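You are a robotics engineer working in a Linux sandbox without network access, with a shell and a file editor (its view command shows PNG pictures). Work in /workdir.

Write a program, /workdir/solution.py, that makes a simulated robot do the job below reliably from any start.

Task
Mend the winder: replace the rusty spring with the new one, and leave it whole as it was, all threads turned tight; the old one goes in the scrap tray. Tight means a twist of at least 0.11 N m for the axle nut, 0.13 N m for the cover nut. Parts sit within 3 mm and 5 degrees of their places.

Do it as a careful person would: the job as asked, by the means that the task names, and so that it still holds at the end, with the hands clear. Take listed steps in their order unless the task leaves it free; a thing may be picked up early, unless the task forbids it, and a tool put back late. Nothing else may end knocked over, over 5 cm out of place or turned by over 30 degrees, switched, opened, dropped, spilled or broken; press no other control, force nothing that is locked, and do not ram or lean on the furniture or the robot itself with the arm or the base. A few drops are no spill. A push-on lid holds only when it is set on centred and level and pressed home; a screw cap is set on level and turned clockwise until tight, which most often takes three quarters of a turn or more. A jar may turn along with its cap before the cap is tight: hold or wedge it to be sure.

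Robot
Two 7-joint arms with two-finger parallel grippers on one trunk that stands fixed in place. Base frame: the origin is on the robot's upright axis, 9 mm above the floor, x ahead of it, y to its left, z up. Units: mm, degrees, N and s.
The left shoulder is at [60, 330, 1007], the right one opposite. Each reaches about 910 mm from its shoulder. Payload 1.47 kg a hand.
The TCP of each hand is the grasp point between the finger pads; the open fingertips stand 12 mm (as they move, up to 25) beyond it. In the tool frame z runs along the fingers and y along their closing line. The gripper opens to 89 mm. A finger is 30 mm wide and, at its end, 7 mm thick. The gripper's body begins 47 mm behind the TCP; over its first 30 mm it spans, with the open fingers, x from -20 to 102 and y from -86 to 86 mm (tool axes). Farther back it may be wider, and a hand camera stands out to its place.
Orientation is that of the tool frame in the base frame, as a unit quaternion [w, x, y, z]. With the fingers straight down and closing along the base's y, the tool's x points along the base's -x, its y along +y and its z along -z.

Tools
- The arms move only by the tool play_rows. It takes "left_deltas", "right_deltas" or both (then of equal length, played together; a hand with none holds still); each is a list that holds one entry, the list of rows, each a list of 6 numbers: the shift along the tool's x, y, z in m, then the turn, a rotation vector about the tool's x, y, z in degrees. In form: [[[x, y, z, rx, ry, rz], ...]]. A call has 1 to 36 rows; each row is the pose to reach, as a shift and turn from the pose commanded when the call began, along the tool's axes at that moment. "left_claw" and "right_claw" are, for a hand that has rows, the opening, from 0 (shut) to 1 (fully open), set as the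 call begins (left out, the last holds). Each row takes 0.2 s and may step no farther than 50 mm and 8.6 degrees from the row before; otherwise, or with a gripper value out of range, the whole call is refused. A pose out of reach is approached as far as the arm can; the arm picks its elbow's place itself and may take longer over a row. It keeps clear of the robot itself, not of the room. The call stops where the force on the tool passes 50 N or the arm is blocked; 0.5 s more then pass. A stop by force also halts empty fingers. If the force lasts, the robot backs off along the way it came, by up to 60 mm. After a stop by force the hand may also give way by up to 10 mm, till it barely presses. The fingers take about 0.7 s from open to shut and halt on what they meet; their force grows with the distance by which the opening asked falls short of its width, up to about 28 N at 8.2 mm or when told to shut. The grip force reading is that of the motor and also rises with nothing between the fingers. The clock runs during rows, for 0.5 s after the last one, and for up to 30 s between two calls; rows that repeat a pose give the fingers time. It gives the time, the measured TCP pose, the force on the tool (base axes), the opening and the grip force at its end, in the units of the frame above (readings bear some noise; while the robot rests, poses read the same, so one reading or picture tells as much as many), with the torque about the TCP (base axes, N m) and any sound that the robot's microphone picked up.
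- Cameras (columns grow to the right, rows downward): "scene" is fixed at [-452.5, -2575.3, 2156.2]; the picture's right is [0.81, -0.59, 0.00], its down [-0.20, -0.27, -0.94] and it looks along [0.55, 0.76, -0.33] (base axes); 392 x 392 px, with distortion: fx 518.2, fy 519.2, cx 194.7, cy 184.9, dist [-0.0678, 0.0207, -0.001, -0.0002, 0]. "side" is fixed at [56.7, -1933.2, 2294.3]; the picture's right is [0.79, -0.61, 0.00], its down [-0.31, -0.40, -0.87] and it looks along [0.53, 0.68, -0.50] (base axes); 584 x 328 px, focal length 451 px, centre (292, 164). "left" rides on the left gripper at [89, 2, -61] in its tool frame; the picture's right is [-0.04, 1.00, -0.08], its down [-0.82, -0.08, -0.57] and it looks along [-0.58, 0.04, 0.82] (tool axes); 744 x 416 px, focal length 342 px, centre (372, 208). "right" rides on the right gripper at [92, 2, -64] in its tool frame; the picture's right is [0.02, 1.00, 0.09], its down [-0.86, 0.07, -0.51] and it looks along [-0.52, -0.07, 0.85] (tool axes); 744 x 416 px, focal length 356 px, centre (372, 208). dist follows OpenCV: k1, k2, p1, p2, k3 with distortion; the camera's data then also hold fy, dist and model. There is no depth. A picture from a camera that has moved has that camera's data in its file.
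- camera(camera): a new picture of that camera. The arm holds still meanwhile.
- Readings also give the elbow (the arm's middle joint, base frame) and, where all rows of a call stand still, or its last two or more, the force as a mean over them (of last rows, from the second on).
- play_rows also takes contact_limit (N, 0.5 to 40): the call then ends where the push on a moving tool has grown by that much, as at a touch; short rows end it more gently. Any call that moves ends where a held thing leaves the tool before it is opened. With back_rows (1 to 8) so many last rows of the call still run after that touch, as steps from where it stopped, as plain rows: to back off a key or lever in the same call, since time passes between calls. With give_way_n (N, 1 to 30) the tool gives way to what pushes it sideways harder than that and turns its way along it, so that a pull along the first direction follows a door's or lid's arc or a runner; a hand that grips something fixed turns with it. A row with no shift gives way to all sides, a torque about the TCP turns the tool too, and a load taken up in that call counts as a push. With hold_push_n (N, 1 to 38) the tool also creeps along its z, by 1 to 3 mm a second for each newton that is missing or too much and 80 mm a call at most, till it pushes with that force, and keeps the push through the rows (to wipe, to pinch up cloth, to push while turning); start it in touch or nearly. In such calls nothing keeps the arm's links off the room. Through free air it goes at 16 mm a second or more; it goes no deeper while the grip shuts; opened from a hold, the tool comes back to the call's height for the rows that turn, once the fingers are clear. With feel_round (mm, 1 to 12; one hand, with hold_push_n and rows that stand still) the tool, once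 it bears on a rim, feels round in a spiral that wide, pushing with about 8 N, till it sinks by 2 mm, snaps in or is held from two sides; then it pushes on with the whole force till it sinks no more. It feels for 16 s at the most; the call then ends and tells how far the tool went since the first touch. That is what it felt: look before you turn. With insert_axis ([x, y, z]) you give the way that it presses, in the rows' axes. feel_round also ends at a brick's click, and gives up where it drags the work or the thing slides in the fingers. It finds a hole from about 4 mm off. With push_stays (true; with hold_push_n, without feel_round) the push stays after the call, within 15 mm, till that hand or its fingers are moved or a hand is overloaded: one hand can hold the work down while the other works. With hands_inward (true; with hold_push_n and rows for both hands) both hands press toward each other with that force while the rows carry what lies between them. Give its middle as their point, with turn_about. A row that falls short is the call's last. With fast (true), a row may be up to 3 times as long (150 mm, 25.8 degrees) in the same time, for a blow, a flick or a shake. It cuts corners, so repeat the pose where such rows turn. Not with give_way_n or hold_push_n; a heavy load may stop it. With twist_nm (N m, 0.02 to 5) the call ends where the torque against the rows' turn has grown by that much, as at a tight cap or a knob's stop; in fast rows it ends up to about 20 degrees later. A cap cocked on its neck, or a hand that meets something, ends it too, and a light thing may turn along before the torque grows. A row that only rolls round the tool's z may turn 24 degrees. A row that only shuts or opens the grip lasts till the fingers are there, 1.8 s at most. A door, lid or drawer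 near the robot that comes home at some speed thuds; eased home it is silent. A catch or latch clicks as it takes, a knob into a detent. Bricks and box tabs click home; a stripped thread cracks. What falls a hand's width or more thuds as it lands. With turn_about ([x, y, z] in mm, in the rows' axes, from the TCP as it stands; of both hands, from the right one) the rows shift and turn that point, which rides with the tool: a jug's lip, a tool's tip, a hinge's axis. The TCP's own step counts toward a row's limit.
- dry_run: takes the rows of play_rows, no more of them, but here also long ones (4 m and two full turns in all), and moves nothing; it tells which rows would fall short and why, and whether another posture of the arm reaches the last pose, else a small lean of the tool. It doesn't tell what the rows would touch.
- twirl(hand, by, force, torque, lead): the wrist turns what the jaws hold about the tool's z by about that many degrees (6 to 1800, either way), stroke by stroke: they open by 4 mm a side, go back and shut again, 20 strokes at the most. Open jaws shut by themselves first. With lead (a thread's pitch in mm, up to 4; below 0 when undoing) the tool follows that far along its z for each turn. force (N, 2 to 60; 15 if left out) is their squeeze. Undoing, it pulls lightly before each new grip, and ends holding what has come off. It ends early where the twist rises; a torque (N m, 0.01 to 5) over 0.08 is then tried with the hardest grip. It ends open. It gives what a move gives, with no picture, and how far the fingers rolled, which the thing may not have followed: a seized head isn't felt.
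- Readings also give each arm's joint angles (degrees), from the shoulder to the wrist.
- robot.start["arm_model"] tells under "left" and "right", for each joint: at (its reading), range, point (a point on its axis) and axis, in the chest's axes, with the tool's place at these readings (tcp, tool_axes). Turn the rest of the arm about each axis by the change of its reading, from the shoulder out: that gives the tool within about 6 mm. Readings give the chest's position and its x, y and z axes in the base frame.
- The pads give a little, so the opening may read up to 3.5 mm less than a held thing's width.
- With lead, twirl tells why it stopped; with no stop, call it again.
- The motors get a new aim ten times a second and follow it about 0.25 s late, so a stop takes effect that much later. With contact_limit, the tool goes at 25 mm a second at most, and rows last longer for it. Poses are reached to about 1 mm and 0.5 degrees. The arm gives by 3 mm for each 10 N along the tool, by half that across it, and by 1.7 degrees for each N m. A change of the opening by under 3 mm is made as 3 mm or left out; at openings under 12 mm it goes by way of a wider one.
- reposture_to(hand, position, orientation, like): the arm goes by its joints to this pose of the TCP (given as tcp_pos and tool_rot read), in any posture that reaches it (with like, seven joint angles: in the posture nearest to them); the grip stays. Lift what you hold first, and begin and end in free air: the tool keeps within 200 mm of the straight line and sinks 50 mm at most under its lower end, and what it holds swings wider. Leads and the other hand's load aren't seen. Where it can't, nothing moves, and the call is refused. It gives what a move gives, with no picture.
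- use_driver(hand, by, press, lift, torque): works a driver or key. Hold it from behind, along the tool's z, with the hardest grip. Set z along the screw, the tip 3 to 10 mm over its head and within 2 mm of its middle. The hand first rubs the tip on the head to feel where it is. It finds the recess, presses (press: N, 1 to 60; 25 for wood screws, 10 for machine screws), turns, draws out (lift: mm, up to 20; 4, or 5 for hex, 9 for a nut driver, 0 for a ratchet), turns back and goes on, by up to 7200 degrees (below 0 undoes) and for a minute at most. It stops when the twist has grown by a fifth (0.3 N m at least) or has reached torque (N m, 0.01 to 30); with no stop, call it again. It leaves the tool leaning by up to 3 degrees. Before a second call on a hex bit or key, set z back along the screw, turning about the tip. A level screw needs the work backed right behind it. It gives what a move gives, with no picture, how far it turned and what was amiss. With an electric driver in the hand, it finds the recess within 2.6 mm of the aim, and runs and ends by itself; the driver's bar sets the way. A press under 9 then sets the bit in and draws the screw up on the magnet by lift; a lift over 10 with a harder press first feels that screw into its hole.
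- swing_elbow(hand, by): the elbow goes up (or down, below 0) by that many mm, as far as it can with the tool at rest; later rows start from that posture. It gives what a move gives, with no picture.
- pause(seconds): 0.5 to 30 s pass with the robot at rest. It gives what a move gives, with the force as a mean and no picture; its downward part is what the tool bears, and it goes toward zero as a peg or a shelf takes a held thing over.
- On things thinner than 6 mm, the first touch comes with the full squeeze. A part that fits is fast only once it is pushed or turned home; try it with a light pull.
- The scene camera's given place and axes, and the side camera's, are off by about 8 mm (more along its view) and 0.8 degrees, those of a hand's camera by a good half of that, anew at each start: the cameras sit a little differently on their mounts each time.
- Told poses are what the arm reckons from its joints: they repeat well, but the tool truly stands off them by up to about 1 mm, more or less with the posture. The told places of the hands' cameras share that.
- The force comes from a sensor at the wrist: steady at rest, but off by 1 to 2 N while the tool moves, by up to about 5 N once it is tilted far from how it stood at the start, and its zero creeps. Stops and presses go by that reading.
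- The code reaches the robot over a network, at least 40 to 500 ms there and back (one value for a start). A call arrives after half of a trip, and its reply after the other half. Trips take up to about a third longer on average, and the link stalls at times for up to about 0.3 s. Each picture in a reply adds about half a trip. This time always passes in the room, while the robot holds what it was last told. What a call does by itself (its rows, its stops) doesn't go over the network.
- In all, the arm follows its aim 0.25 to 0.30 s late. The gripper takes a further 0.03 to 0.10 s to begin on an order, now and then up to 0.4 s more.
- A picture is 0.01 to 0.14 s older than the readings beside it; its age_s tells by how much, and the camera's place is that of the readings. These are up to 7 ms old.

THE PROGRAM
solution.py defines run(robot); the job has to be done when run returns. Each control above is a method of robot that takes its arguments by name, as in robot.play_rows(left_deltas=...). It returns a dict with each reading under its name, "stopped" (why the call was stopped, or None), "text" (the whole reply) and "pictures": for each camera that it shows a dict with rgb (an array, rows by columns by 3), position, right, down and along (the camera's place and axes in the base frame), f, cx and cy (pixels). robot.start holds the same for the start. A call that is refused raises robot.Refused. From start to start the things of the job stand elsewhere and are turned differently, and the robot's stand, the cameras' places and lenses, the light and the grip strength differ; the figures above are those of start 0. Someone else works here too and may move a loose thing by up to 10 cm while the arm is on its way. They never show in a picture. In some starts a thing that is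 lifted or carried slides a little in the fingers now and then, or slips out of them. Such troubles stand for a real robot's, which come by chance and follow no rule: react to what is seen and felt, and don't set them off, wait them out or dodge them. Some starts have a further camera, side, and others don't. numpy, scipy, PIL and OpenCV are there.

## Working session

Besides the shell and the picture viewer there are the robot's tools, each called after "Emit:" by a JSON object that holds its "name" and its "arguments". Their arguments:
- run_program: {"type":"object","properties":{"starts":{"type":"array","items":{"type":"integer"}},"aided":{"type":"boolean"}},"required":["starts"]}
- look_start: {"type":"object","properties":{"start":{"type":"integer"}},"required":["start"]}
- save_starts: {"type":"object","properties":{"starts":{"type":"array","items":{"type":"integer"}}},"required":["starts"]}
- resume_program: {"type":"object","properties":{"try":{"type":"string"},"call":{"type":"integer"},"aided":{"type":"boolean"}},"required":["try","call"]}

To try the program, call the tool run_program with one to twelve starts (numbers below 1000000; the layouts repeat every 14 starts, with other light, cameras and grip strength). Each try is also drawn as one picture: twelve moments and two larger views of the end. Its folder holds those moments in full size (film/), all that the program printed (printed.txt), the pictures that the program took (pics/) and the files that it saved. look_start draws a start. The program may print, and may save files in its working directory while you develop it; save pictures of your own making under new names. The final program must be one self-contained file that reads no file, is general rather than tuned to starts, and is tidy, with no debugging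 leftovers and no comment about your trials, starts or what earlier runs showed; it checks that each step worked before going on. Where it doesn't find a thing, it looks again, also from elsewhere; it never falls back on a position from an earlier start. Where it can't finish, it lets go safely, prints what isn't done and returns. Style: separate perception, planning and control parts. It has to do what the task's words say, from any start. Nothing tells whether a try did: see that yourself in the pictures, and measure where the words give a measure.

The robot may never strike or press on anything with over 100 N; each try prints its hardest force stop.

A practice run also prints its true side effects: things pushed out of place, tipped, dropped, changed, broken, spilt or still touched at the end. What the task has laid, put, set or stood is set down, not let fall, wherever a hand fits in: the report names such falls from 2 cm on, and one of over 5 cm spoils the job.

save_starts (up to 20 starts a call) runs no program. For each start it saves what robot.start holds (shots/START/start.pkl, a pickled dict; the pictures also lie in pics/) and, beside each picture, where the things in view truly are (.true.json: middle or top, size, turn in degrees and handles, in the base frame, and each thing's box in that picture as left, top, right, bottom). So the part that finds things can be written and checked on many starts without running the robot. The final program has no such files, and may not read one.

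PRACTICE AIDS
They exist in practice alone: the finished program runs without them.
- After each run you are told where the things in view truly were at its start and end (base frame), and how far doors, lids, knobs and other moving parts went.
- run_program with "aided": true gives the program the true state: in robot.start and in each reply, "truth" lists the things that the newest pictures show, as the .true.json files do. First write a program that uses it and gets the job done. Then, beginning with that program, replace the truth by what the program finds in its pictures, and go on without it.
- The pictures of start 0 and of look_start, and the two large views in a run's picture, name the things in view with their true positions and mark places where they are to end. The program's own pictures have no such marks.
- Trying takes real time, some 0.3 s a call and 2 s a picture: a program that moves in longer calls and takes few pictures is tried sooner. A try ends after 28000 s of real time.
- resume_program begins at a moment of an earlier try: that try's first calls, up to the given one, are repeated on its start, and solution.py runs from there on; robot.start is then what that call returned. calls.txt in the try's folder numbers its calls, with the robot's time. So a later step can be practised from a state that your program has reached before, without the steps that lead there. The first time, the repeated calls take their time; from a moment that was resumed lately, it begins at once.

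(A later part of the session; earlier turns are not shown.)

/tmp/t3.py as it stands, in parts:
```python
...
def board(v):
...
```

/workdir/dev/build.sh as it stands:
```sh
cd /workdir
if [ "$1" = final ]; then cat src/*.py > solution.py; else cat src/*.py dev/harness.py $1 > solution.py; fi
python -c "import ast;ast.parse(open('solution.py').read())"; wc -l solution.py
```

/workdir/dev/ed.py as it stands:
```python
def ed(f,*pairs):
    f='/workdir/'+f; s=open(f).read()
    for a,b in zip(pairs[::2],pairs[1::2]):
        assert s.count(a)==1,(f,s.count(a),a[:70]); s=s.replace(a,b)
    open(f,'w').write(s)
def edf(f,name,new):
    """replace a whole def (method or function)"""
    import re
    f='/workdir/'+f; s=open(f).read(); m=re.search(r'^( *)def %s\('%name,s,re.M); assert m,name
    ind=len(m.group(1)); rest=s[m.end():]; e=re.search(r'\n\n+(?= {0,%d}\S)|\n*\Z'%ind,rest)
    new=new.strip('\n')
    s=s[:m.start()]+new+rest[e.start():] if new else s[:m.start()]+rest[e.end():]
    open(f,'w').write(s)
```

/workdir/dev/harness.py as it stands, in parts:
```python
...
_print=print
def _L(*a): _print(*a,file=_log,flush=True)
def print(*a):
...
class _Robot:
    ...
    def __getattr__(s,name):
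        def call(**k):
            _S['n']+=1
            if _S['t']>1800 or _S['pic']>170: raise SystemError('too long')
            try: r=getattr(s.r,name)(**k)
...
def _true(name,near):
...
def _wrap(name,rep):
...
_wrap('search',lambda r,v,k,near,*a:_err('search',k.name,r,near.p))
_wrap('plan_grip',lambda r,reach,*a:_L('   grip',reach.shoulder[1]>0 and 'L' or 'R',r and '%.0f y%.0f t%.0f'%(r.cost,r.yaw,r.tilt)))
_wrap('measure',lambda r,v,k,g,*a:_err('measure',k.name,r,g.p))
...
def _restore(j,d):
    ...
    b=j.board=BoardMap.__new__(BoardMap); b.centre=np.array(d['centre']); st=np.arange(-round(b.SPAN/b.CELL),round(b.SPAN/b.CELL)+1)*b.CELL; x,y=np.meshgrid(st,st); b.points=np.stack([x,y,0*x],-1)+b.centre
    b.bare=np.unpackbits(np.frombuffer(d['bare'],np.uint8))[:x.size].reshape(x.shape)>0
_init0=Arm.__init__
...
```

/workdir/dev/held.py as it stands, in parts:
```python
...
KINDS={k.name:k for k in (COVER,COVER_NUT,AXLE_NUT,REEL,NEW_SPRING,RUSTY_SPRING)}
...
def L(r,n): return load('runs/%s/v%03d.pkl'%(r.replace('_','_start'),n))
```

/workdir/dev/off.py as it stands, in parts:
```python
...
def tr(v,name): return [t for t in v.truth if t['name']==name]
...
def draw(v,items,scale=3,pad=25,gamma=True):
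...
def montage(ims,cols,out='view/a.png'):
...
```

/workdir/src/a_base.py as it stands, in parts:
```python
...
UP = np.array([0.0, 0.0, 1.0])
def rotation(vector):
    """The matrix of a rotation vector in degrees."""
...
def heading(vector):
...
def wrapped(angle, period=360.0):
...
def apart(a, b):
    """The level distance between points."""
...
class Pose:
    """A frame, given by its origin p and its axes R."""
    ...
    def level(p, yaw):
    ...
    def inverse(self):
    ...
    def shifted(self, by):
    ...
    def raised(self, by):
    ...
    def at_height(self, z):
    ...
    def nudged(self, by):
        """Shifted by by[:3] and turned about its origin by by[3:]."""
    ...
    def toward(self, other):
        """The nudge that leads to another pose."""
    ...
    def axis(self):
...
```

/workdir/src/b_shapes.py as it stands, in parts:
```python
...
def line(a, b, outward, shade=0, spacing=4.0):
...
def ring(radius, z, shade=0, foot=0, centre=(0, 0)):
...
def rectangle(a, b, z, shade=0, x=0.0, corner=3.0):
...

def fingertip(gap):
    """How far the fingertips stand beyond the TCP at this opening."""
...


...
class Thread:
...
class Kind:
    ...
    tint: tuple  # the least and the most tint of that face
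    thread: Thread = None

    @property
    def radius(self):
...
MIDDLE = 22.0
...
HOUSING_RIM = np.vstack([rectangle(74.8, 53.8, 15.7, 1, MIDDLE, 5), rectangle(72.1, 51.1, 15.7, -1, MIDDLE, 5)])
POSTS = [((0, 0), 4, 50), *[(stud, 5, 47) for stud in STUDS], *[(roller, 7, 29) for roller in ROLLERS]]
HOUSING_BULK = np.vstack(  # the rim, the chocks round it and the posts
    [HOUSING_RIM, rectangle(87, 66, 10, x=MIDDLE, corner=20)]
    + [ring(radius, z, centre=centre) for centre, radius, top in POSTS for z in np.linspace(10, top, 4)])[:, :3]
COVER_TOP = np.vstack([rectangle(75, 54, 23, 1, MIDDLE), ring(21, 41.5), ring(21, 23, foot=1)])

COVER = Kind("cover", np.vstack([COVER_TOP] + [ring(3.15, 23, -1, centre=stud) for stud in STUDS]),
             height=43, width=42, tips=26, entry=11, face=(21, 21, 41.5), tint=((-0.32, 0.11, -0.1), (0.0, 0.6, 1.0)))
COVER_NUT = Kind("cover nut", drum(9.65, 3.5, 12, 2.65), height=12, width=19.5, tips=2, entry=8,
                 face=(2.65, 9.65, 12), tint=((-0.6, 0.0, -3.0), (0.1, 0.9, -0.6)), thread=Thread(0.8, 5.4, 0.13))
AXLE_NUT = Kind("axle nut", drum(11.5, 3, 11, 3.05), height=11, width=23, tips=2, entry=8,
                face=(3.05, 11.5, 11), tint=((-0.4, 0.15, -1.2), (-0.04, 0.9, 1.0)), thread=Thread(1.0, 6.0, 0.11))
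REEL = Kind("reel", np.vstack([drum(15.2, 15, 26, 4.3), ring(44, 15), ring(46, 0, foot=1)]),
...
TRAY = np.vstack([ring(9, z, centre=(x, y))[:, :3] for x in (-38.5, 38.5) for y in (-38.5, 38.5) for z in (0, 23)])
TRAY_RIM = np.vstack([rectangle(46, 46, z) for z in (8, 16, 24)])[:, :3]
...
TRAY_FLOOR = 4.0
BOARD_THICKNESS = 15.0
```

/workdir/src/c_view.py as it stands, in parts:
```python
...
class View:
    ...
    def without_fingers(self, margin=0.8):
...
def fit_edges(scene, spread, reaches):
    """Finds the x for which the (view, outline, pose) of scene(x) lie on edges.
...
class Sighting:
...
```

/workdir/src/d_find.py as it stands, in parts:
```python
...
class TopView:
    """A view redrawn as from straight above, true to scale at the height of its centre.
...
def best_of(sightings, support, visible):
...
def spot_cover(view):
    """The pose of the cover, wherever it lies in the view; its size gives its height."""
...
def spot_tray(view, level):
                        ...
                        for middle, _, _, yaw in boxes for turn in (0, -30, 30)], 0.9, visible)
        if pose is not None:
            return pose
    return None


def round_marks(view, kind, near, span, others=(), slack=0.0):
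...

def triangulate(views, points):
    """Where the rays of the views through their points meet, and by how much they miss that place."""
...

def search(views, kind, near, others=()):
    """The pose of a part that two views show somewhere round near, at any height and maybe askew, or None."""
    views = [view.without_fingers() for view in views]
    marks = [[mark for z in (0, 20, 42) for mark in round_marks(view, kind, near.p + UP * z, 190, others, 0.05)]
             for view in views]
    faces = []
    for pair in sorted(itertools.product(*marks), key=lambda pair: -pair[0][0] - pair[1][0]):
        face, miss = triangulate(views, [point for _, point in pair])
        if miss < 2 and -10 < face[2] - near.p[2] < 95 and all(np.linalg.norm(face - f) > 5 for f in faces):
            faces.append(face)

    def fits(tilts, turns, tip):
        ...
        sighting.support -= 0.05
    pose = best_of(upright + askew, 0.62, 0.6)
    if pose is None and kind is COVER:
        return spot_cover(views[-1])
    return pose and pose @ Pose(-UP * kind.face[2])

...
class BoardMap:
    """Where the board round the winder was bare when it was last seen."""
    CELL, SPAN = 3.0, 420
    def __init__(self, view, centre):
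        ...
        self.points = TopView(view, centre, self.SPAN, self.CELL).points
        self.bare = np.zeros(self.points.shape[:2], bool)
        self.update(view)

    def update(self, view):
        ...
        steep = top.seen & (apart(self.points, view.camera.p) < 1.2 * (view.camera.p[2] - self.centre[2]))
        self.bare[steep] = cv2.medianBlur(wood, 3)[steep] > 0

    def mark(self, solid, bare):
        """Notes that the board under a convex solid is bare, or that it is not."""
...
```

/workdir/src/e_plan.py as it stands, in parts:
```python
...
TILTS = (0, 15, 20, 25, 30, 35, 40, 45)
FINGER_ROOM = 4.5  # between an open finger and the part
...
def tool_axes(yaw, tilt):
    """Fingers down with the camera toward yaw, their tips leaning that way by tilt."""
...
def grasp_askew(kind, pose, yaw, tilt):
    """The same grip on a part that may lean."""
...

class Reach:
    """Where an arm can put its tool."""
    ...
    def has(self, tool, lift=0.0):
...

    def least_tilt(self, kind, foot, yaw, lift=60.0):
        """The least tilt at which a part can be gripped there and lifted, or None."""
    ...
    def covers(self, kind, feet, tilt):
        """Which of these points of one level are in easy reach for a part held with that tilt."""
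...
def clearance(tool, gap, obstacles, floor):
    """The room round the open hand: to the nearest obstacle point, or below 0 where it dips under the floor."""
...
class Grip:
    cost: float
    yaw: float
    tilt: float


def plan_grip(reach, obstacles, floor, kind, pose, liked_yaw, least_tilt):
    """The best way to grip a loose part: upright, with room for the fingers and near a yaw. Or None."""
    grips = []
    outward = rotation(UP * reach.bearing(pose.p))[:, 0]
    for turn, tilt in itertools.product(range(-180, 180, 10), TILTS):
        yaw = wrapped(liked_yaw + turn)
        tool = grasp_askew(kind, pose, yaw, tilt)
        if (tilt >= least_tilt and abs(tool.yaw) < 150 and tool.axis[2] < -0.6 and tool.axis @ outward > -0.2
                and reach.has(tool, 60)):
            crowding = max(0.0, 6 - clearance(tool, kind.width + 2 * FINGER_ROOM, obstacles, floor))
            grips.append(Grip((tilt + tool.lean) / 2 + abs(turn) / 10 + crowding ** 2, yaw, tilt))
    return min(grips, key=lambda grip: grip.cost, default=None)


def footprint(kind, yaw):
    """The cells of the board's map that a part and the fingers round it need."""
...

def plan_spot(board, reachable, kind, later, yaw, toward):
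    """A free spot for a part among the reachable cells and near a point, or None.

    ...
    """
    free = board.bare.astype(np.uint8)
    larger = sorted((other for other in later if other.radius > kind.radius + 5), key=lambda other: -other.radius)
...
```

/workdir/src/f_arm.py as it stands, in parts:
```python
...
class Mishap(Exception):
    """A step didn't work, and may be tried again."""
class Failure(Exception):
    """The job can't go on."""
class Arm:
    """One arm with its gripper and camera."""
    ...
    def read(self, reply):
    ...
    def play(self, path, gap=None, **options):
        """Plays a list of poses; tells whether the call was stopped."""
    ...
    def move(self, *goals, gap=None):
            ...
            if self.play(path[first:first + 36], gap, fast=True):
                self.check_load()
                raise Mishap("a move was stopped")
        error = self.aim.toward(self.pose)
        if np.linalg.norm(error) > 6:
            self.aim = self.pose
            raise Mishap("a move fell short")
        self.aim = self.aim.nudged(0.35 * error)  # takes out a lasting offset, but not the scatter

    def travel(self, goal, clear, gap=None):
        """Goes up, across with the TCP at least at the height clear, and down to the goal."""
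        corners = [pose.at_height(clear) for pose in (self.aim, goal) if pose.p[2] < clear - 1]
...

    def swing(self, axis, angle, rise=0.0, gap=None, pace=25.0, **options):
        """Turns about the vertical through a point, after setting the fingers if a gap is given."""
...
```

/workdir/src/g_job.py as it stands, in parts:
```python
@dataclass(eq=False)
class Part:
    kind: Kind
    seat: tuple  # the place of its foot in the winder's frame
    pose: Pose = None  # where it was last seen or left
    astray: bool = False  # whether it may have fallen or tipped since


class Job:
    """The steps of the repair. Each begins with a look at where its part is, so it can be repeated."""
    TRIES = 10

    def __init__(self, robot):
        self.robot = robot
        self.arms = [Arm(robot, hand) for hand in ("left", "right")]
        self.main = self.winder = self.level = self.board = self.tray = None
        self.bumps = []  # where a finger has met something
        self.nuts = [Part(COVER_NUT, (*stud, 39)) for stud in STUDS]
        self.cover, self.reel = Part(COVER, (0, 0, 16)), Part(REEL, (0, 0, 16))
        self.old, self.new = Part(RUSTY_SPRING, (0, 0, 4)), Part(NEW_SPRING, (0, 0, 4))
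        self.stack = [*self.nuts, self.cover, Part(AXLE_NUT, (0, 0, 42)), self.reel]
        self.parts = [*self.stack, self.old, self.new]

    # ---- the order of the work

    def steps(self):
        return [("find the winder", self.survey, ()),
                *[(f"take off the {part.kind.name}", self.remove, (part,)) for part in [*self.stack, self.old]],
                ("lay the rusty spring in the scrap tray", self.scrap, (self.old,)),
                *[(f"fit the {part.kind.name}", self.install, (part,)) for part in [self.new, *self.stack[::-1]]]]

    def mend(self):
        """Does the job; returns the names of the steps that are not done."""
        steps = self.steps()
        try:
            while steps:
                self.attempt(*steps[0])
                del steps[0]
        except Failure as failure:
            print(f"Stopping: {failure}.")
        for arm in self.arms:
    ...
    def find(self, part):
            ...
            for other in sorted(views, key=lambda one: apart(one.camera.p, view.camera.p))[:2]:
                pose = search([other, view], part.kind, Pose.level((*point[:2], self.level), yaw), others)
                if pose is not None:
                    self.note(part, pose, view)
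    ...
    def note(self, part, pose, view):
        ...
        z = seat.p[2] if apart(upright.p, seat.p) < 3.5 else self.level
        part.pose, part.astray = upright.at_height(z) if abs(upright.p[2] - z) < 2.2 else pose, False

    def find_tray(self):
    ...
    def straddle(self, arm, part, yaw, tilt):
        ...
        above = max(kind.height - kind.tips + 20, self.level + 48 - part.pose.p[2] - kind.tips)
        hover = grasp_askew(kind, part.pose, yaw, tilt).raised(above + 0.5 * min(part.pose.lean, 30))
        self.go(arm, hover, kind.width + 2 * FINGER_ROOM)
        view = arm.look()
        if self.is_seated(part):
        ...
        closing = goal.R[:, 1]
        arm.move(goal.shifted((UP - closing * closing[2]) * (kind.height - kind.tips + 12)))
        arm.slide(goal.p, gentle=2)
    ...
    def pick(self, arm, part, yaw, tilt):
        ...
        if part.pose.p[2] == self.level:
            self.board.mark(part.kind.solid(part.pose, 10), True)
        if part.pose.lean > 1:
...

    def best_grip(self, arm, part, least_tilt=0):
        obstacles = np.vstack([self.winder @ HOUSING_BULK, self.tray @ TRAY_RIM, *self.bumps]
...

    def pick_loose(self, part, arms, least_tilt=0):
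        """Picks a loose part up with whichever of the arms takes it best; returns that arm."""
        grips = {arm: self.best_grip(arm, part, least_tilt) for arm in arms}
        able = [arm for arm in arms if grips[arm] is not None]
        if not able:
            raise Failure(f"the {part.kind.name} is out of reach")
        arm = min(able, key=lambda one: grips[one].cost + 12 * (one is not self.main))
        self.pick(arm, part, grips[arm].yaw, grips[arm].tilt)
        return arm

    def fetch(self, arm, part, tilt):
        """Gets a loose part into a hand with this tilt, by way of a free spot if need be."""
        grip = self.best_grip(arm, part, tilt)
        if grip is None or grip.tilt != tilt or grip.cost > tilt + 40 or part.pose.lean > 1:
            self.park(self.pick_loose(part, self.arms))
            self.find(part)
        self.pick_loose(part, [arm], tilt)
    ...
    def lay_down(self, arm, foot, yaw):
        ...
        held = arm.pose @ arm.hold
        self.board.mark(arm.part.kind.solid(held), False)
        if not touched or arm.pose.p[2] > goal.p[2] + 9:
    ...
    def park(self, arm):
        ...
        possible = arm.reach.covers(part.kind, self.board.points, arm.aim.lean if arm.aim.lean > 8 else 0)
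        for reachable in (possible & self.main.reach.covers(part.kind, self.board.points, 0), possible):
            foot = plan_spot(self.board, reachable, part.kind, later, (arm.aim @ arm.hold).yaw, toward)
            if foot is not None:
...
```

```bash
cd /workdir && cat > /tmp/e.py <<'E'
exec(open('/workdir/dev/ed.py').read())
ed('src/b_shapes.py',
'''def fingertip(gap):''','''def turned_outline(drums, eye):
    """The edges of a stack of drums, each as (radius, foot, top), that show from the point eye."""
    side = np.cross(UP, eye) / apart(eye, (0, 0))
    edges = np.vstack([ring(radius, z) for radius, *ends in drums for z in ends]
                      + [line(s * radius * side + UP * (foot + 1), s * radius * side + UP * (top - 1), s * side, 0, 1)
                         for radius, foot, top in drums for s in (1, -1)])
    rays = edges[:, None, :3] + np.arange(1.0, 20.0)[:, None] * eye / np.linalg.norm(eye)
    hidden = [(apart(rays, (0, 0)) < radius - 0.1) & (abs(2 * rays[..., 2] - foot - top) < top - foot - 0.2)
              for radius, foot, top in drums]
    return edges[~np.any(hidden, axis=(0, 2))]


def fingertip(gap):''',
'''    thread: Thread = None
''','''    thread: Thread = None
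    drums: tuple = ()  # the collar and the knob of a nut, which may come to lie on its side
''',
'''thread=Thread(0.8, 5.4, 0.13))''','''thread=Thread(0.8, 5.4, 0.13),
                 drums=((6.9, 0, 3.5), (9.65, 3.5, 12)))''',
'''thread=Thread(1.0, 6.0, 0.11))''','''thread=Thread(1.0, 6.0, 0.11),
                drums=((7.5, 0, 3), (11.5, 3, 11)))''',
'''HOUSING_BULK = np.vstack(  # the rim, the chocks round it and the posts
    [HOUSING_RIM, rectangle(87, 66, 10, x=MIDDLE, corner=20)]
    + [ring(radius, z, centre=centre) for centre, radius, top in POSTS for z in np.linspace(10, top, 4)])[:, :3]
''','''CHOCKS = [*[((x, y), (10, 5.5)) for x in (-28, 72) for y in (-60.5, 60.5)], *[((x, 0), (5.5, 12)) for x in (-59.5, 103.5)]]
HOUSING_BULK = np.vstack(
    [HOUSING_RIM[:, :3] - UP * depth for depth in (0, 7)]
    + [rectangle(*size, 10, corner=0)[:, :3] + (*centre, 0) for centre, size in CHOCKS]
    + [ring(radius, z, centre=centre)[:, :3] for centre, radius, top in POSTS for z in np.linspace(10, top, 4)])
''')
edf('src/d_find.py','triangulate','''
def specks(view, near, span):
    """The patches, of about a nut's size, that stand out from all round them, as (score, point)."""
    top = TopView(view, near, span, 1.5)
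    smooth = cv2.GaussianBlur(top.colours, (0, 0), 3)
    xx, yy, xy = (cv2.Sobel(smooth, cv2.CV_32F, *order) for order in ((2, 0), (0, 2), (1, 1)))
    score = (xx * yy - xy * xy).sum(2) * cv2.erode(top.seen.astype(np.uint8), np.ones((9, 9), np.uint8))
    peaks = (score > 0.5) & (score == cv2.dilate(score, np.ones((9, 9), np.uint8)))
    return sorted(zip(np.sqrt(score[peaks]), top.points[peaks]), key=lambda mark: -mark[0])[:20]


def triangulate(views, marks, level):
    """The places over the bench at which the rays of two views through their marks meet, the best first."""
    places = []
    for pair in sorted(itertools.product(*marks), key=lambda pair: -pair[0][0] - pair[1][0]):
        rays = [point - view.camera.p for view, (_, point) in zip(views, pair)]
        across = [np.eye(3) - np.outer(ray, ray) / (ray @ ray) for ray in rays]
        place = np.linalg.lstsq(sum(across), sum(a @ view.camera.p for a, view in zip(across, views)), rcond=None)[0]
        miss = np.linalg.norm(across[0] @ (place - views[0].camera.p))
        if miss < 2 and -10 < place[2] - level < 95 and all(np.linalg.norm(place - other) > 5 for other in places):
            places.append(place)
    return places


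def toppled_sightings(views, kind, near, others):
    """How well a nut on its side fits each speck that two views show round near."""
    middles = [middle for middle in triangulate(views, [specks(view, near + UP * 10, 190) for view in views], near[2])
               if all(np.linalg.norm(middle - other) > 15 for other in others)]
    drums = np.array(kind.drums) - (0, kind.height / 2, kind.height / 2)
    sightings = []
    for middle, bearing in itertools.product(middles[:8], range(0, 360, 30)):
        pose = Pose(middle, rotation(UP * bearing) @ rotation((0, 85, 0)))
        for reaches in ((5, 3), (2, 2)):
            outlines = [turned_outline(drums, pose.inverse() @ view.camera.p) for view in views]
            x, support, visible = fit_edges(lambda by: [(*sight, pose.nudged(by)) for sight in zip(views, outlines)],
                                            (2, 2, 4, 10, 10, 12), reaches)
            pose = pose.nudged(x)
        sightings.append(Sighting(pose @ Pose(-UP * kind.height / 2), support, visible))
    return sightings
''')
E
python /tmp/e.py; cat > /tmp/t.py <<'E'
exec(open('dev/held.py').read())
import time
for r,ns,k in (('018_3',range(12,18),'cover nut'),('018_6',range(10,16),'cover nut'),('018_4',range(22,28),'axle nut'),('018_11',[57,58],'axle nut')):
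    vs=[L(r,n) for n in ns]; kind=KINDS[k]
    t=sorted(tr(vs[0],k),key=lambda t:-t['tilt'])[0]; lev=vs[0].d['winder'][0][2]
    for a,b in zip(vs,vs[1:]):
        t0=time.time()
        S=toppled_sightings([a.without_fingers(),b.without_fingers()],kind,np.array([*t['centre'][:2],lev]),[])
        S=sorted([s for s in S if s.visible>.6],key=lambda s:-s.support)
        mid=lambda s:s.pose@(0,0,kind.height/2)-t['centre']
        at=[s for s in S if np.linalg.norm(mid(s))<10]; off=[s for s in S if s not in at]
        wrong=[s for s in at if s.pose.axis@at[0].pose.axis<0.5]
        print(r,a.name[-3:],'%.1fs'%(time.time()-t0),at and ('%.2f'%at[0].support,mid(at[0]),at[0].pose.axis),'wrong',wrong and '%.2f'%wrong[0].support,'else',off and '%.2f'%off[0].support)
E
sed -i 's/off=\[s for s in S if s not in at\]/off=[s for s in S if np.linalg.norm(mid(s))>=10]/' /tmp/t.py; python /tmp/t.py
```

```text
018_3 012 0.7s ('0.64', array([ 1.89, -2.35,  3.6 ]), array([-0.96, -0.27,  0.06])) wrong 0.63 else 0.92
018_3 013 0.6s ('0.59', array([ 1.62, -2.97, -1.24]), array([-0.96, -0.27,  0.01])) wrong 0.56 else 0.87
018_3 014 0.6s ('0.74', array([ 1.35, -2.85,  0.22]), array([-0.97, -0.25, -0.  ])) wrong 0.53 else 0.87
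018_3 015 0.6s [] wrong [] else 0.86
018_3 016 0.6s ('0.59', array([-0.04, -0.62, -8.15]), array([-0.91, -0.21,  0.35])) wrong 0.58 else 0.87
018_6 010 0.6s ('0.61', array([0.74, 4.61, 0.05]), array([-0.99,  0.14,  0.03])) wrong 0.58 else 0.93
018_6 011 0.6s ('0.58', array([-0.37,  3.35, -0.24]), array([1.  , 0.04, 0.06])) wrong 0.58 else 0.95
018_6 012 0.6s ('0.62', array([ 0.6 , -3.96,  0.46]), array([-0.98, -0.17,  0.01])) wrong 0.55 else 0.94
018_6 013 0.6s [] wrong [] else 0.89
018_6 014 0.6s [] wrong [] else 0.89
018_4 022 0.7s [] wrong [] else 0.58
018_4 023 0.6s [] wrong [] else 0.56
018_4 024 0.6s [] wrong [] else 0.53
018_4 025 0.6s [] wrong [] else 0.56
018_4 026 0.7s [] wrong [] else 0.53
018_11 057 0.6s ('0.34', array([ 1.35, -6.41,  2.47]), array([ 0.88, -0.48, -0.01])) wrong 0.34 else 0.48
```

```bash
cd /workdir && sed -i "s/'else',off and '%.2f'%off\[0\].support)/'else',[('%.2f'%s.support,mid(s).round(0),s.pose.axis) for s in off[:2]])/" /tmp/t.py; python /tmp/t.py | sed 's/array//g; s/  */ /g' | cut -c1-250 | awk 'NR%3==1'
```

```text
018_3 012 0.6s ('0.64', ([ 1.89, -2.35, 3.6 ]), ([-0.96, -0.27, 0.06])) wrong 0.63 else [('0.92', ([-116., -2., -1.]), ([0.9 , 0.38, 0.2 ])), ('0.91', ([-115., -1., 1.]), ([0.48, 0.86, 0.17]))]
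018_3 015 0.6s [] wrong [] else [('0.86', ([-121., 77., -3.]), ([ 0.83, -0.51, 0.21])), ('0.83', ([-120., 77., -3.]), ([ 0.56, -0.79, 0.26]))]
018_6 011 0.6s ('0.58', ([-0.37, 3.35, -0.24]), ([1. , 0.04, 0.06])) wrong 0.58 else [('0.95', ([ -74., -162., -1.]), ([0.81, 0.57, 0.14])), ('0.94', ([ -74., -163., -1.]), ([0.48, 0.87, 0.14]))]
018_6 014 0.6s [] wrong [] else [('0.89', ([ -74., -163., -2.]), ([0.85, 0.51, 0.12])), ('0.89', ([ -74., -163., -2.]), ([0.5 , 0.87, 0.06]))]
018_4 024 0.6s [] wrong [] else [('0.53', ([-69., -44., -11.]), ([ 0.54, -0.82, 0.19])), ('0.53', ([ -3., -14., 2.]), ([ 0.58, -0.8 , 0.13]))]
018_11 057 0.7s ('0.34', ([ 1.35, -6.41, 2.47]), ([ 0.88, -0.48, -0.01])) wrong 0.34 else [('0.48', ([-25., -71., 2.]), ([0.93, 0.13, 0.35])), ('0.47', ([110., 96., 7.]), ([-0.99, -0.05, 0.11]))]
```

```bash
cd /workdir && sed -i 's/smooth = cv2.GaussianBlur(top.colours, (0, 0), 3)/smooth = cv2.GaussianBlur(top.colours, (0, 0), 4.5)/; s/peaks = (score > 0.5)/peaks = (score > 0.1)/; s/for reaches in ((5, 3), (2, 2)):/for reaches in ((7, 5, 3), (2, 2)):/' src/d_find.py && cat > /tmp/t.py <<'E'
exec(open('dev/held.py').read())
import time
ims=[]
for r,ns,k in (('018_3',range(12,18),'cover nut'),('018_6',range(10,16),'cover nut'),('018_4',range(22,28),'axle nut')):
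    vs=[L(r,n) for n in ns]; kind=KINDS[k]
    t=sorted(tr(vs[0],k),key=lambda t:-t['tilt'])[0]; lev=vs[0].d['winder'][0][2]
    for a,b in zip(vs,vs[1:]):
        near=np.array([*t['centre'][:2],lev]); V=[a.without_fingers(),b.without_fingers()]
        M=[specks(v,near+UP*10,190) for v in V]
        rk=[[(i,round(float(s),1)) for i,(s,p) in enumerate(m) if apart(p,near)<8] for m in M]
        tri=[(i,(p-t['centre']).round(1).tolist()) for i,p in enumerate(triangulate(V,M,lev)) if apart(p,near)<8]
        S=toppled_sightings(V,kind,near,[])
        S=sorted([s for s in S if s.visible>.6],key=lambda s:-s.support)
        mid=lambda s:s.pose@(0,0,kind.height/2)-t['centre']
        at=[s for s in S if np.linalg.norm(mid(s))<10]; off=[s for s in S if np.linalg.norm(mid(s))>=10]
        wrong=[s for s in at if s.pose.axis@at[0].pose.axis<0.5]
        print(r,a.name[-3:],rk,tri,at and ('%.2f'%at[0].support,mid(at[0]).round(1).tolist(),at[0].pose.axis.round(2).tolist()),'wrong',wrong and '%.2f'%wrong[0].support)
        if at: ims.append(draw(a,[(turned_outline(kind.drums,at[0].pose.inverse()@a.camera.p),at[0].pose)],-220,8))
montage(ims,5,'/tmp/m.png')
E
python /tmp/t.py
```

```text
018_3 012 [[(1, 7.3)], [(1, 7.7)]] [(1, [0.7, -1.2, -9.3])] ('0.86', [0.8, 0.2, -1.2], [-0.97, -0.22, 0.02]) wrong 0.60
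018_3 013 [[(1, 7.7)], [(1, 7.3)]] [(1, [1.7, -0.1, -5.1])] ('0.89', [0.8, 0.1, -1.5], [-0.97, -0.22, -0.0]) wrong 0.58
018_3 014 [[(1, 7.3)], [(1, 7.0)]] [(1, [1.7, -0.7, -2.6])] ('0.94', [0.7, 0.2, -1.0], [-0.98, -0.21, -0.01]) wrong 0.64
018_3 015 [[(1, 7.0)], [(0, 8.7)]] [(0, [0.9, -0.7, -2.4])] ('0.93', [0.4, 0.2, -1.7], [-0.97, -0.22, 0.04]) wrong 0.63
018_3 016 [[(0, 8.7)], [(0, 8.2)]] [(0, [-0.6, -0.7, -7.3])] ('0.84', [0.7, 0.2, -0.8], [-0.97, -0.22, 0.04]) wrong 0.74
018_6 010 [[(0, 8.0)], [(0, 7.7)]] [(0, [-0.8, -0.8, -10.5])] ('0.90', [0.2, 0.3, -0.8], [-1.0, -0.01, 0.02]) wrong 0.61
018_6 011 [[(0, 7.7)], [(0, 7.5)]] [(0, [0.6, 0.4, -5.8])] ('0.90', [0.2, 0.4, -1.2], [-1.0, -0.02, -0.01]) wrong 0.66
018_6 012 [[(0, 7.5)], [(1, 7.8)]] [(0, [0.5, 0.5, -9.2])] ('0.86', [0.2, 0.4, -1.4], [-1.0, -0.05, -0.01]) wrong 0.62
018_6 013 [[(1, 7.8)], [(0, 9.2)]] [(0, [-0.0, -0.1, -6.3])] ('0.81', [0.4, 0.3, -1.2], [-1.0, -0.05, 0.02]) wrong 0.69
018_6 014 [[(0, 9.2)], [(0, 8.7)]] [(0, [1.5, -0.0, -0.4])] ('0.87', [0.1, 0.3, -2.0], [-1.0, -0.01, 0.04]) wrong 0.78
018_4 022 [[(16, 3.0)], []] [] [] wrong []
018_4 023 [[], []] [] [] wrong []
018_4 024 [[], []] [] [] wrong []
018_4 025 [[], []] [] [] wrong []
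018_4 026 [[], []] [] [] wrong []
```

View /tmp/m.png

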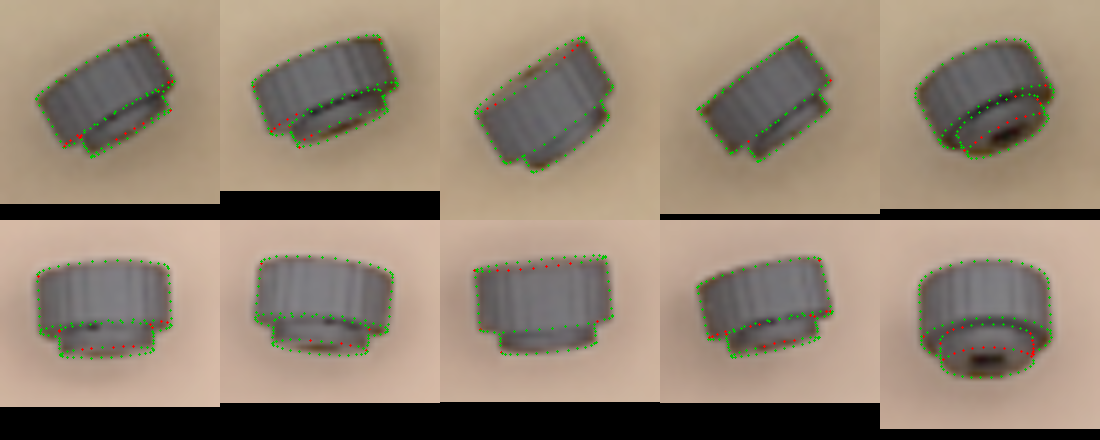

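```bash
cd /workdir && cat > /tmp/e.py <<'E'
exec(open('/workdir/dev/ed.py').read())
ed('src/d_find.py','if miss < 2 and -10 < place[2]','if miss < 2 and -20 < place[2]')
edf('src/d_find.py','toppled_sightings','''
def fit_toppled(views, kind, middle):
    """The best fit of a nut that lies on its side with its middle near a point."""
    drums = np.array(kind.drums) - (0, kind.height / 2, kind.height / 2)
    sightings = []
    for bearing, lean in itertools.product(range(0, 360, 30), (90, 55)):
        pose = Pose(middle, rotation(UP * bearing) @ rotation((0, lean, 0)))
        for reaches in ((7, 5, 3), (2, 2)):
            outlines = [turned_outline(drums, pose.inverse() @ view.camera.p) for view in views]
            x, support, visible = fit_edges(lambda by: [(*sight, pose.nudged(by)) for sight in zip(views, outlines)],
                                            (2, 2, 4, 10, 10, 12), reaches)
            pose = pose.nudged(x)
        sightings.append(Sighting(pose @ Pose(-UP * kind.height / 2), support, visible))
    best = max(sightings, key=lambda one: one.support)
    best.support -= max(0.0, np.median([one.support for one in sightings]) - 0.55)  # any outline fits a fine pattern
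    return best


def search_toppled(views, kind, near, others):
    """The pose of a nut that two views show on its side somewhere round near, or None."""
    views = [view.without_fingers() for view in views]
    middles = [middle for middle in triangulate(views, [specks(view, near + UP * 10, 190) for view in views], near[2])
               if all(np.linalg.norm(middle - other) > 15 for other in others)]
    sightings = [fit_toppled(views, kind, middle) for middle in middles[:8]]
    return best_of([one for one in sightings if one.pose.lean > TOPPLED], 0.75, 0.6)
''')
ed('src/d_find.py','''    faces = []
    for pair in sorted(itertools.product(*marks), key=lambda pair: -pair[0][0] - pair[1][0]):
        face, miss = triangulate(views, [point for _, point in pair])
        if miss < 2 and -10 < face[2] - near.p[2] < 95 and all(np.linalg.norm(face - f) > 5 for f in faces):
            faces.append(face)
''','''    faces = triangulate(views, marks, near.p[2])
''','def search(views, kind, near, others=()):','def search(views, kind, near, others, least_support):',
'pose = best_of(upright + askew, 0.62, 0.6)','pose = best_of(upright + [one for one in askew if one.pose.lean < 50], least_support, 0.6)',
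'''    if pose is None and kind is COVER:
        return spot_cover(views[-1])
    return pose and pose @ Pose(-UP * kind.face[2])''','''    if pose is not None:
        return pose @ Pose(-UP * kind.face[2])
    if kind.drums:
        return search_toppled(views, kind, near.p, others)
    return spot_cover(views[-1]) if kind is COVER else None''',
'''    views = [view.without_fingers() for view in views]
    middles =''','''    middles =''',
'''    """Where the board round the winder was bare when it was last seen."""''','''    """Where the board round the winder was bare when it was last seen, and where it ever was."""''',
'''        self.bare = np.zeros(self.points.shape[:2], bool)
''','''        self.bare = np.zeros(self.points.shape[:2], bool)
        self.wood = self.bare.copy()
''',
'''        self.bare[steep] = cv2.medianBlur(wood, 3)[steep] > 0
''','''        self.bare[steep] = cv2.medianBlur(wood, 3)[steep] > 0
        self.wood |= self.bare
''')
edf('src/d_find.py','mark','''
    def under(self, *solids):
        """The cells under convex solids."""
        covered = np.zeros(self.bare.shape, np.uint8)
        for solid in solids:
            cells = np.round((solid - self.points[0, 0])[:, :2] / self.CELL).astype(np.int32)
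            cv2.fillConvexPoly(covered, cv2.convexHull(cells), 1)
        return covered > 0
''')
ed('src/b_shapes.py','BOARD_THICKNESS = 15.0\n','BOARD_THICKNESS = 15.0\nTOPPLED = 42.0  # the lean beyond which a nut lies on its side\n')

# planning
ed('src/e_plan.py','''class Reach:''','''def poke(point, yaw, tilt):
    """The tool's pose that has the lowest part of its shut fingertips on a point."""
    axes = tool_axes(yaw, tilt)
    return Pose(point - axes @ (-15 * (tilt > 0), 0, fingertip(0)), axes)


class Reach:''',
'''    def least_tilt(self''','''    def suits(self, tool):
        """Whether the hand can come down to this pose, with the wrist off its stops."""
        outward = rotation(UP * self.bearing(tool.p))[:, 0]
        return abs(tool.yaw) < 150 and tool.axis[2] < -0.6 and tool.axis @ outward > -0.2 and self.has(tool, 60)

    def least_tilt(self''',
'''    cost: float
    yaw: float
    tilt: float
''','''    cost: float
    yaw: float
    tilt: float
    room: float
''',
'''def footprint(''','''@dataclass
class Shove:
    """A level stroke of the shut fingertips, against a part or bearing on its top."""
    start: Pose
    way: np.ndarray
    on_top: bool


def free_ways(obstacles, kind, pose, distances):
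    """The level shifts by which a round part can slide without meeting anything."""
    middle = pose @ (UP * kind.height / 2)
    obstacles = obstacles[obstacles[:, 2] > kind.solid(pose, 0)[:, 2].min() + 3]
    least = np.minimum(apart(obstacles, middle) - 1, kind.radius + 1)
    ways = [rotation(UP * bearing) @ (distance, 0, 0) for distance in distances for bearing in range(0, 360, 15)]
    return [way for way in ways if all((apart(obstacles, middle + way * k / 8) > least).all() for k in range(9))]


def plan_shove(reach, obstacles, point, way, on_top):
    for tilt, turn in itertools.product(TILTS, range(90, 450, 15)):
        tool = poke(point, heading(way) + turn, tilt)
        if reach.suits(tool) and all(clearance(tool.shifted(way * k / 4), 0, obstacles, 0) > 1.5 for k in range(5)):
            return Shove(tool, way, on_top)
    return None


def plan_righting(reach, obstacles, kind, pose):
    """A shove that tips a lying nut onto its collar, or else pushes it, low down, to where it may be. Or None."""
    for way in sorted(free_ways(obstacles, kind, pose, [16]), key=lambda way: way @ pose.axis):
        along = way / np.linalg.norm(way)
        height = kind.radius * (0.5 if along @ pose.axis < -0.6 else -0.4)
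        start = pose @ (UP * kind.height / 2) + UP * height - 30 * along
        shove = plan_shove(reach, obstacles, start, 42 * along, False)
        if shove is not None:
            return shove
    return None


def plan_freeing(reach, obstacles, kind, pose):
    """A shove that drags a part by its top to where the fingers have room round it, or None."""
    for way in free_ways(obstacles, kind, pose, (12, 20, 30, 45)):
        shove = plan_shove(reach, obstacles, pose @ (UP * kind.height), way, True)
        grip = shove and plan_grip(reach, obstacles, 0, kind, pose.shifted(way), 0, 0)
        if grip and grip.room > 3:
            return shove
    return None


def footprint(''',
'def plan_spot(board, reachable,','def plan_spot(board, free, reachable,',
'"""A free spot for a part among the reachable cells and near a point, or None.','"""A spot for a part among the free and reachable cells of the board and near a point, or None.',
'free = board.bare.astype(np.uint8)','free = free.astype(np.uint8)')
edf('src/e_plan.py','plan_grip','''
def plan_grip(reach, obstacles, floor, kind, pose, liked_yaw, least_tilt):
    """The best way to grip a loose part: upright, with room for the fingers and near a yaw. Or None."""
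    grips = []
    for turn, tilt in itertools.product(range(-180, 180, 10), TILTS):
        yaw = wrapped(liked_yaw + turn)
        tool = grasp_askew(kind, pose, yaw, tilt)
        if tilt >= least_tilt and reach.suits(tool):
            room = clearance(tool, kind.width + 2 * FINGER_ROOM, obstacles, floor)
            grips.append(Grip((tilt + tool.lean) / 2 + abs(turn) / 10 + max(0.0, 6 - room) ** 2, yaw, tilt, room))
    return min(grips, key=lambda grip: grip.cost, default=None)
''')

# control
ed('src/f_arm.py','''        error = self.aim.toward(self.pose)
        if np.linalg.norm(error) > 6:
            self.aim = self.pose
            raise Mishap("a move fell short")
        self.aim = self.aim.nudged(0.35 * error)  # takes out a lasting offset, but not the scatter
''','''        self.check_load()
        error = self.aim.toward(self.pose)
        if np.linalg.norm(error) < 3:
            self.aim = self.aim.nudged(0.35 * error)  # takes out a lasting offset, but not the scatter
            return
        self.aim = self.pose
        self.slide(goals[-1].p)
        if np.linalg.norm(goals[-1].toward(self.pose)) > 5:
            raise Mishap("a move fell short")
''','''    def swing(self''','''    def drag(self, way):
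        """Goes a level way while pressing down lightly."""
        path = [self.aim] * 5 + [self.aim.shifted(way * share) for share in np.linspace(0, 1, 10)]
        self.play(path, hold_push_n=5, insert_axis=(-UP @ self.aim.R).tolist())

    def swing(self''')

ed('src/g_job.py',
'''                pose = search([other, view], part.kind, Pose.level((*point[:2], self.level), yaw), others)
''','''                pose = search([other, view], part.kind, Pose.level((*point[:2], self.level), yaw), others,
                              least_support=max(0.62, 0.8 - 0.05 * len(views)))
''',
'''        part.pose, part.astray = upright.at_height(z) if abs(upright.p[2] - z) < 2.2 else pose, False
''','''        stands = abs(upright.p[2] - z) < 2.2 and pose.lean < TOPPLED
        part.pose, part.astray = upright.at_height(z) if stands else pose, False
''',
'''        hover = grasp_askew(kind, part.pose, yaw, tilt).raised(above + 0.5 * min(part.pose.lean, 30))
        self.go(arm, hover, kind.width + 2 * FINGER_ROOM)
''','''        above += 0.5 * min(part.pose.lean, 30)
        self.go(arm, grasp_askew(kind, part.pose, yaw, tilt).raised(above), kind.width + 2 * FINGER_ROOM)
''',
'(UP - closing * closing[2]) * (kind.height - kind.tips + 12)))','(UP - closing * closing[2]) * (above - 8)))',
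'self.board.mark(part.kind.solid(part.pose, 10), True)','self.board.bare |= self.board.under(part.kind.solid(part.pose, 10))',
'self.board.mark(arm.part.kind.solid(held), False)','self.board.bare &= ~self.board.under(arm.part.kind.solid(held))',
'''        for reachable in (possible & self.main.reach.covers(part.kind, self.board.points, 0), possible):
            foot = plan_spot(self.board, reachable, part.kind,''','''        handy = possible & self.main.reach.covers(part.kind, self.board.points, 0)
        taken = self.board.under(self.winder @ HOUSING_BULK, self.tray @ TRAY,
                                 *[other.kind.solid(other.pose) for other in self.parts if other is not part])
        for free, reachable in itertools.product((self.board.bare, self.board.wood), (handy, possible)):
            foot = plan_spot(self.board, free & ~taken, reachable, part.kind,''')
edf('src/g_job.py','best_grip','''
    def obstacles(self, part):
        """Points on all that stands round a part."""
        points = np.vstack([self.winder @ HOUSING_BULK, self.tray @ TRAY_RIM, *self.bumps]
                           + [other.pose @ other.kind.outline[:, :3] for other in self.parts if other is not part])
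        return points[np.argsort(apart(points, part.pose.p))[:700]]

    def best_grip(self, arm, part, least_tilt=0):
        liked = self.square_yaw + (part.pose.yaw - self.winder.yaw if part is self.cover else 0)
        floor = self.level - BOARD_THICKNESS * (part.pose.p[2] < self.level - 5)
        return plan_grip(arm.reach, self.obstacles(part), floor, part.kind, part.pose, liked, least_tilt)

    def shove(self, part, plan):
        """Moves a part with the shut fingertips of the nearest arm that has a plan; tells whether one had."""
        for arm in sorted(self.arms, key=lambda one: apart(part.pose.p, one.reach.shoulder)):
            shove = plan(arm.reach, self.obstacles(part), part.kind, part.pose)
            if shove is not None:
                self.go(arm, shove.start.at_height(max(self.clear_height(arm), shove.start.p[2] + 15)), 0)
                met = arm.slide(shove.start.p - UP * 5 * shove.on_top, gentle=9)
                if shove.on_top and met:
                    arm.drag(shove.way)
                elif not met:
                    arm.slide(shove.start.p + shove.way)
                arm.slide(arm.aim.at_height(self.clear_height(arm)).p, limit=10)
                return True
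        return False
''')
edf('src/g_job.py','pick_loose','''
    def pick_loose(self, part, arms, least_tilt=0):
        """Picks a loose part up with whichever of the arms takes it best; returns that arm."""
        if part.kind.drums and part.pose.lean > TOPPLED:
            self.shove(part, plan_righting)
            raise Mishap(f"the {part.kind.name} lay on its side")
        grips = {arm: self.best_grip(arm, part, least_tilt) for arm in arms}
        able = [arm for arm in arms if grips[arm] is not None]
        if not able:
            raise Failure(f"the {part.kind.name} is out of reach")
        arm = min(able, key=lambda one: grips[one].cost + 12 * (one is not self.main))
        if grips[arm].room < 0 and part is not self.cover and self.shove(part, plan_freeing):
            raise Mishap(f"the fingers had no room round the {part.kind.name}")
        self.pick(arm, part, grips[arm].yaw, grips[arm].tilt)
        return arm
''')
ed('dev/harness.py',"r and '%.0f y%.0f t%.0f'%(r.cost,r.yaw,r.tilt)))","r and '%.0f y%.0f t%.0f room%.1f'%(r.cost,r.yaw,r.tilt,r.room)) if a[1] else 0)\nfor _n in ('plan_righting','plan_freeing'): _wrap(_n,lambda r,*a,_n=_n:_L('   shove',_n,r and (r.start.p,'y%.0f l%.0f'%(r.start.yaw,r.start.lean),r.way)))",
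"reshape(x.shape)>0","reshape(x.shape)>0; b.wood=b.bare.copy()",
"if _S['t']>1800 or _S['pic']>170:","if _S['t']>_S.get('tmax',1800) or _S['pic']>_S.get('pmax',170):")
E
python /tmp/e.py && sh dev/build.sh final && python dev/lint.py; grep -h -B2 "slipped out" runs/01[234]_*/log.txt | grep STOP | sed 's/ J \[[^]]*\]//; s/  */ /g' | cut -c1-150 | head -20
```

```text
1734 solution.py
unused run
long 227
217 t470 L move<go<lay_down [782.7 -6.4 820.2] y-24.8 l25.0 g35.9 F [ 1.2 -1.3 -1.2] Tz0.03 STOP 5 : the held thing left the tool; the commanded pose 
204 t463 R move<go<scrap [ 693.8 -136.8 807.9] y6.2 l0.3 g36.0 F [-0.3 0.5 -0.5] Tz0.01 STOP 8 : the held thing left the tool; the commanded pose is n
175 t404 L slide<pick<remove [735.9 141. 831.2] y3.8 l0.3 g14.9 F [-0.1 0.2 -0.2] Tz-0.02 STOP 8 : the held thing left the tool; the commanded pose is
186 t422 L slide<pick<remove [735.5 140.9 827.4] y3.4 l0.2 g14.9 F [-0.2 0.3 -0.2] Tz-0.02 STOP 7 : the held thing left the tool; the commanded pose i
198 t442 L move<go<lay_down [607. 159.2 836.1] y3.6 l0.4 g14.9 F [-0.2 0.1 -0.3] Tz-0.01 STOP 7 : the held thing left the tool; the commanded pose is 
357 t758 L move<go<put_on [689.4 50.9 829.7] y-8.9 l29.9 g4.0 F [ 1. -0.3 0.4] Tz-0.01 STOP 8 : the held thing left the tool; the commanded pose is no
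258 t499 L move<go<put_on [612.5 75.3 840.2] y6.8 l0.4 g15.1 F [ 0.3 0.2 -0.5] Tz-0.01 STOP 6 : the held thing left the tool; the commanded pose is no
```

```bash
cd /workdir && python - <<'E'
exec(open('/workdir/dev/ed.py').read())
ed('src/g_job.py','''        return points[np.argsort(apart(points, part.pose.p))[:700]]
''','''        distances = apart(points, part.pose.p)
        return points[distances < distances.min() + 130]
''')
ed('src/b_shapes.py','''CHOCKS = [*[((x, y), (10, 5.5)) for x in (-28, 72) for y in (-60.5, 60.5)], *[((x, 0), (5.5, 12)) for x in (-59.5, 103.5)]]''',
'''CHOCKS = [*[((x, y), (10, 5.5)) for x in (-28, 72) for y in (-60.5, 60.5)],
          *[((x, 0), (5.5, 12)) for x in (-59.5, 103.5)]]''')
E
cat > dev/loop.py <<'E'

# drop loop
_S['tmax']=2600; _S['pmax']=330
_rng=np.random.default_rng(); _out=[]
_COUNTS=COUNTS
_quiet=print
def print(*a): _L('!!',*a)
def _drop(j,part):
    j.find(part)
    if j.is_seated(part): return
    a=j.pick_loose(part,j.arms)
    if a is not j.main or a.aim.lean>8:
        j.park(a); j.find(part); a=j.pick_loose(part,[j.main])
    for _ in range(100):
        u=_rng.random()
        foot=j.winder@(MIDDLE+_rng.uniform(-130,130),0,0)+(_rng.uniform(-120,50),0,0) if u<.7 else j.seat(part).p
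        goal=j.carry_pose(a,foot); goal=goal.at_height(j.clear_height(a))
        if a.reach.has(goal) and apart(goal.p,a.aim.p)>60: break
    a.move(a.aim.at_height(goal.p[2])); s=a.aim; ch=s.toward(goal); n=math.ceil(max(apart(goal.p,s.p)/30,math.sqrt(apart(goal.p,s.p)/4)))
    path=[s.nudged(ch*k) for k in (1-np.cos(np.linspace(0,math.pi,n+1)[1:]))/2]
    i=int(_rng.integers(0,n)); w=part.kind.width
    if i: a.play(path[:i],fast=True)
    a.play((path[i:]+[path[-1]]*2)[:2],w+14,fast=True); _L('   DROP',part.kind.name,'at',j.winder.inverse()@(a.aim@a.hold).p)
    part.pose=a.pose@a.hold; a.part=None; part.astray=True; _S['fresh']=part
_look1=Arm.look
def _look2(a):
    v=_look1(a); p=_S.pop('fresh',None)
    if p is not None:
        t=_true(p.kind.name,p.pose.p); _out.append('%s'%(t and t[1])); _L('   FELL',p.kind.name,t and t[1],t and _S['job'].winder.inverse()@t[0].p)
    return v
_look2.__code__=_look2.__code__.replace(co_name='_look'); Arm.look=_look2
def _mend(j):
    j.attempt('survey',j.survey,())
    try:
        for part,n in zip(j.parts,_COUNTS):
            if not any(_COUNTS[j.parts.index(part):]): break
            if part is not j.new: j.attempt('take off '+part.kind.name,j.remove,(part,))
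            if not n: continue
            _out.append('|'+part.kind.name[:4])
            try:
                for k in range(n): j.attempt('drop '+part.kind.name,lambda p:_drop(j,p),(part,))
                j.attempt('clear '+part.kind.name,j.remove,(part,))
            except Failure as f:
                _L('!! FAILURE',f); _out.append('FAIL(v%d)'%_S['pic']); j.bumps=[]
    finally: _print(' '.join(_out))
    return []
Job.mend=_mend
E
cat > dev/loop.sh <<'E'
cd /workdir; sed "s/=COUNTS/=$1/" dev/loop.py > /tmp/loop.py; sh dev/build.sh /tmp/loop.py
E
sh dev/loop.sh "[9,0,0,10,0,0,0]"
```

```text
1885 solution.py
```

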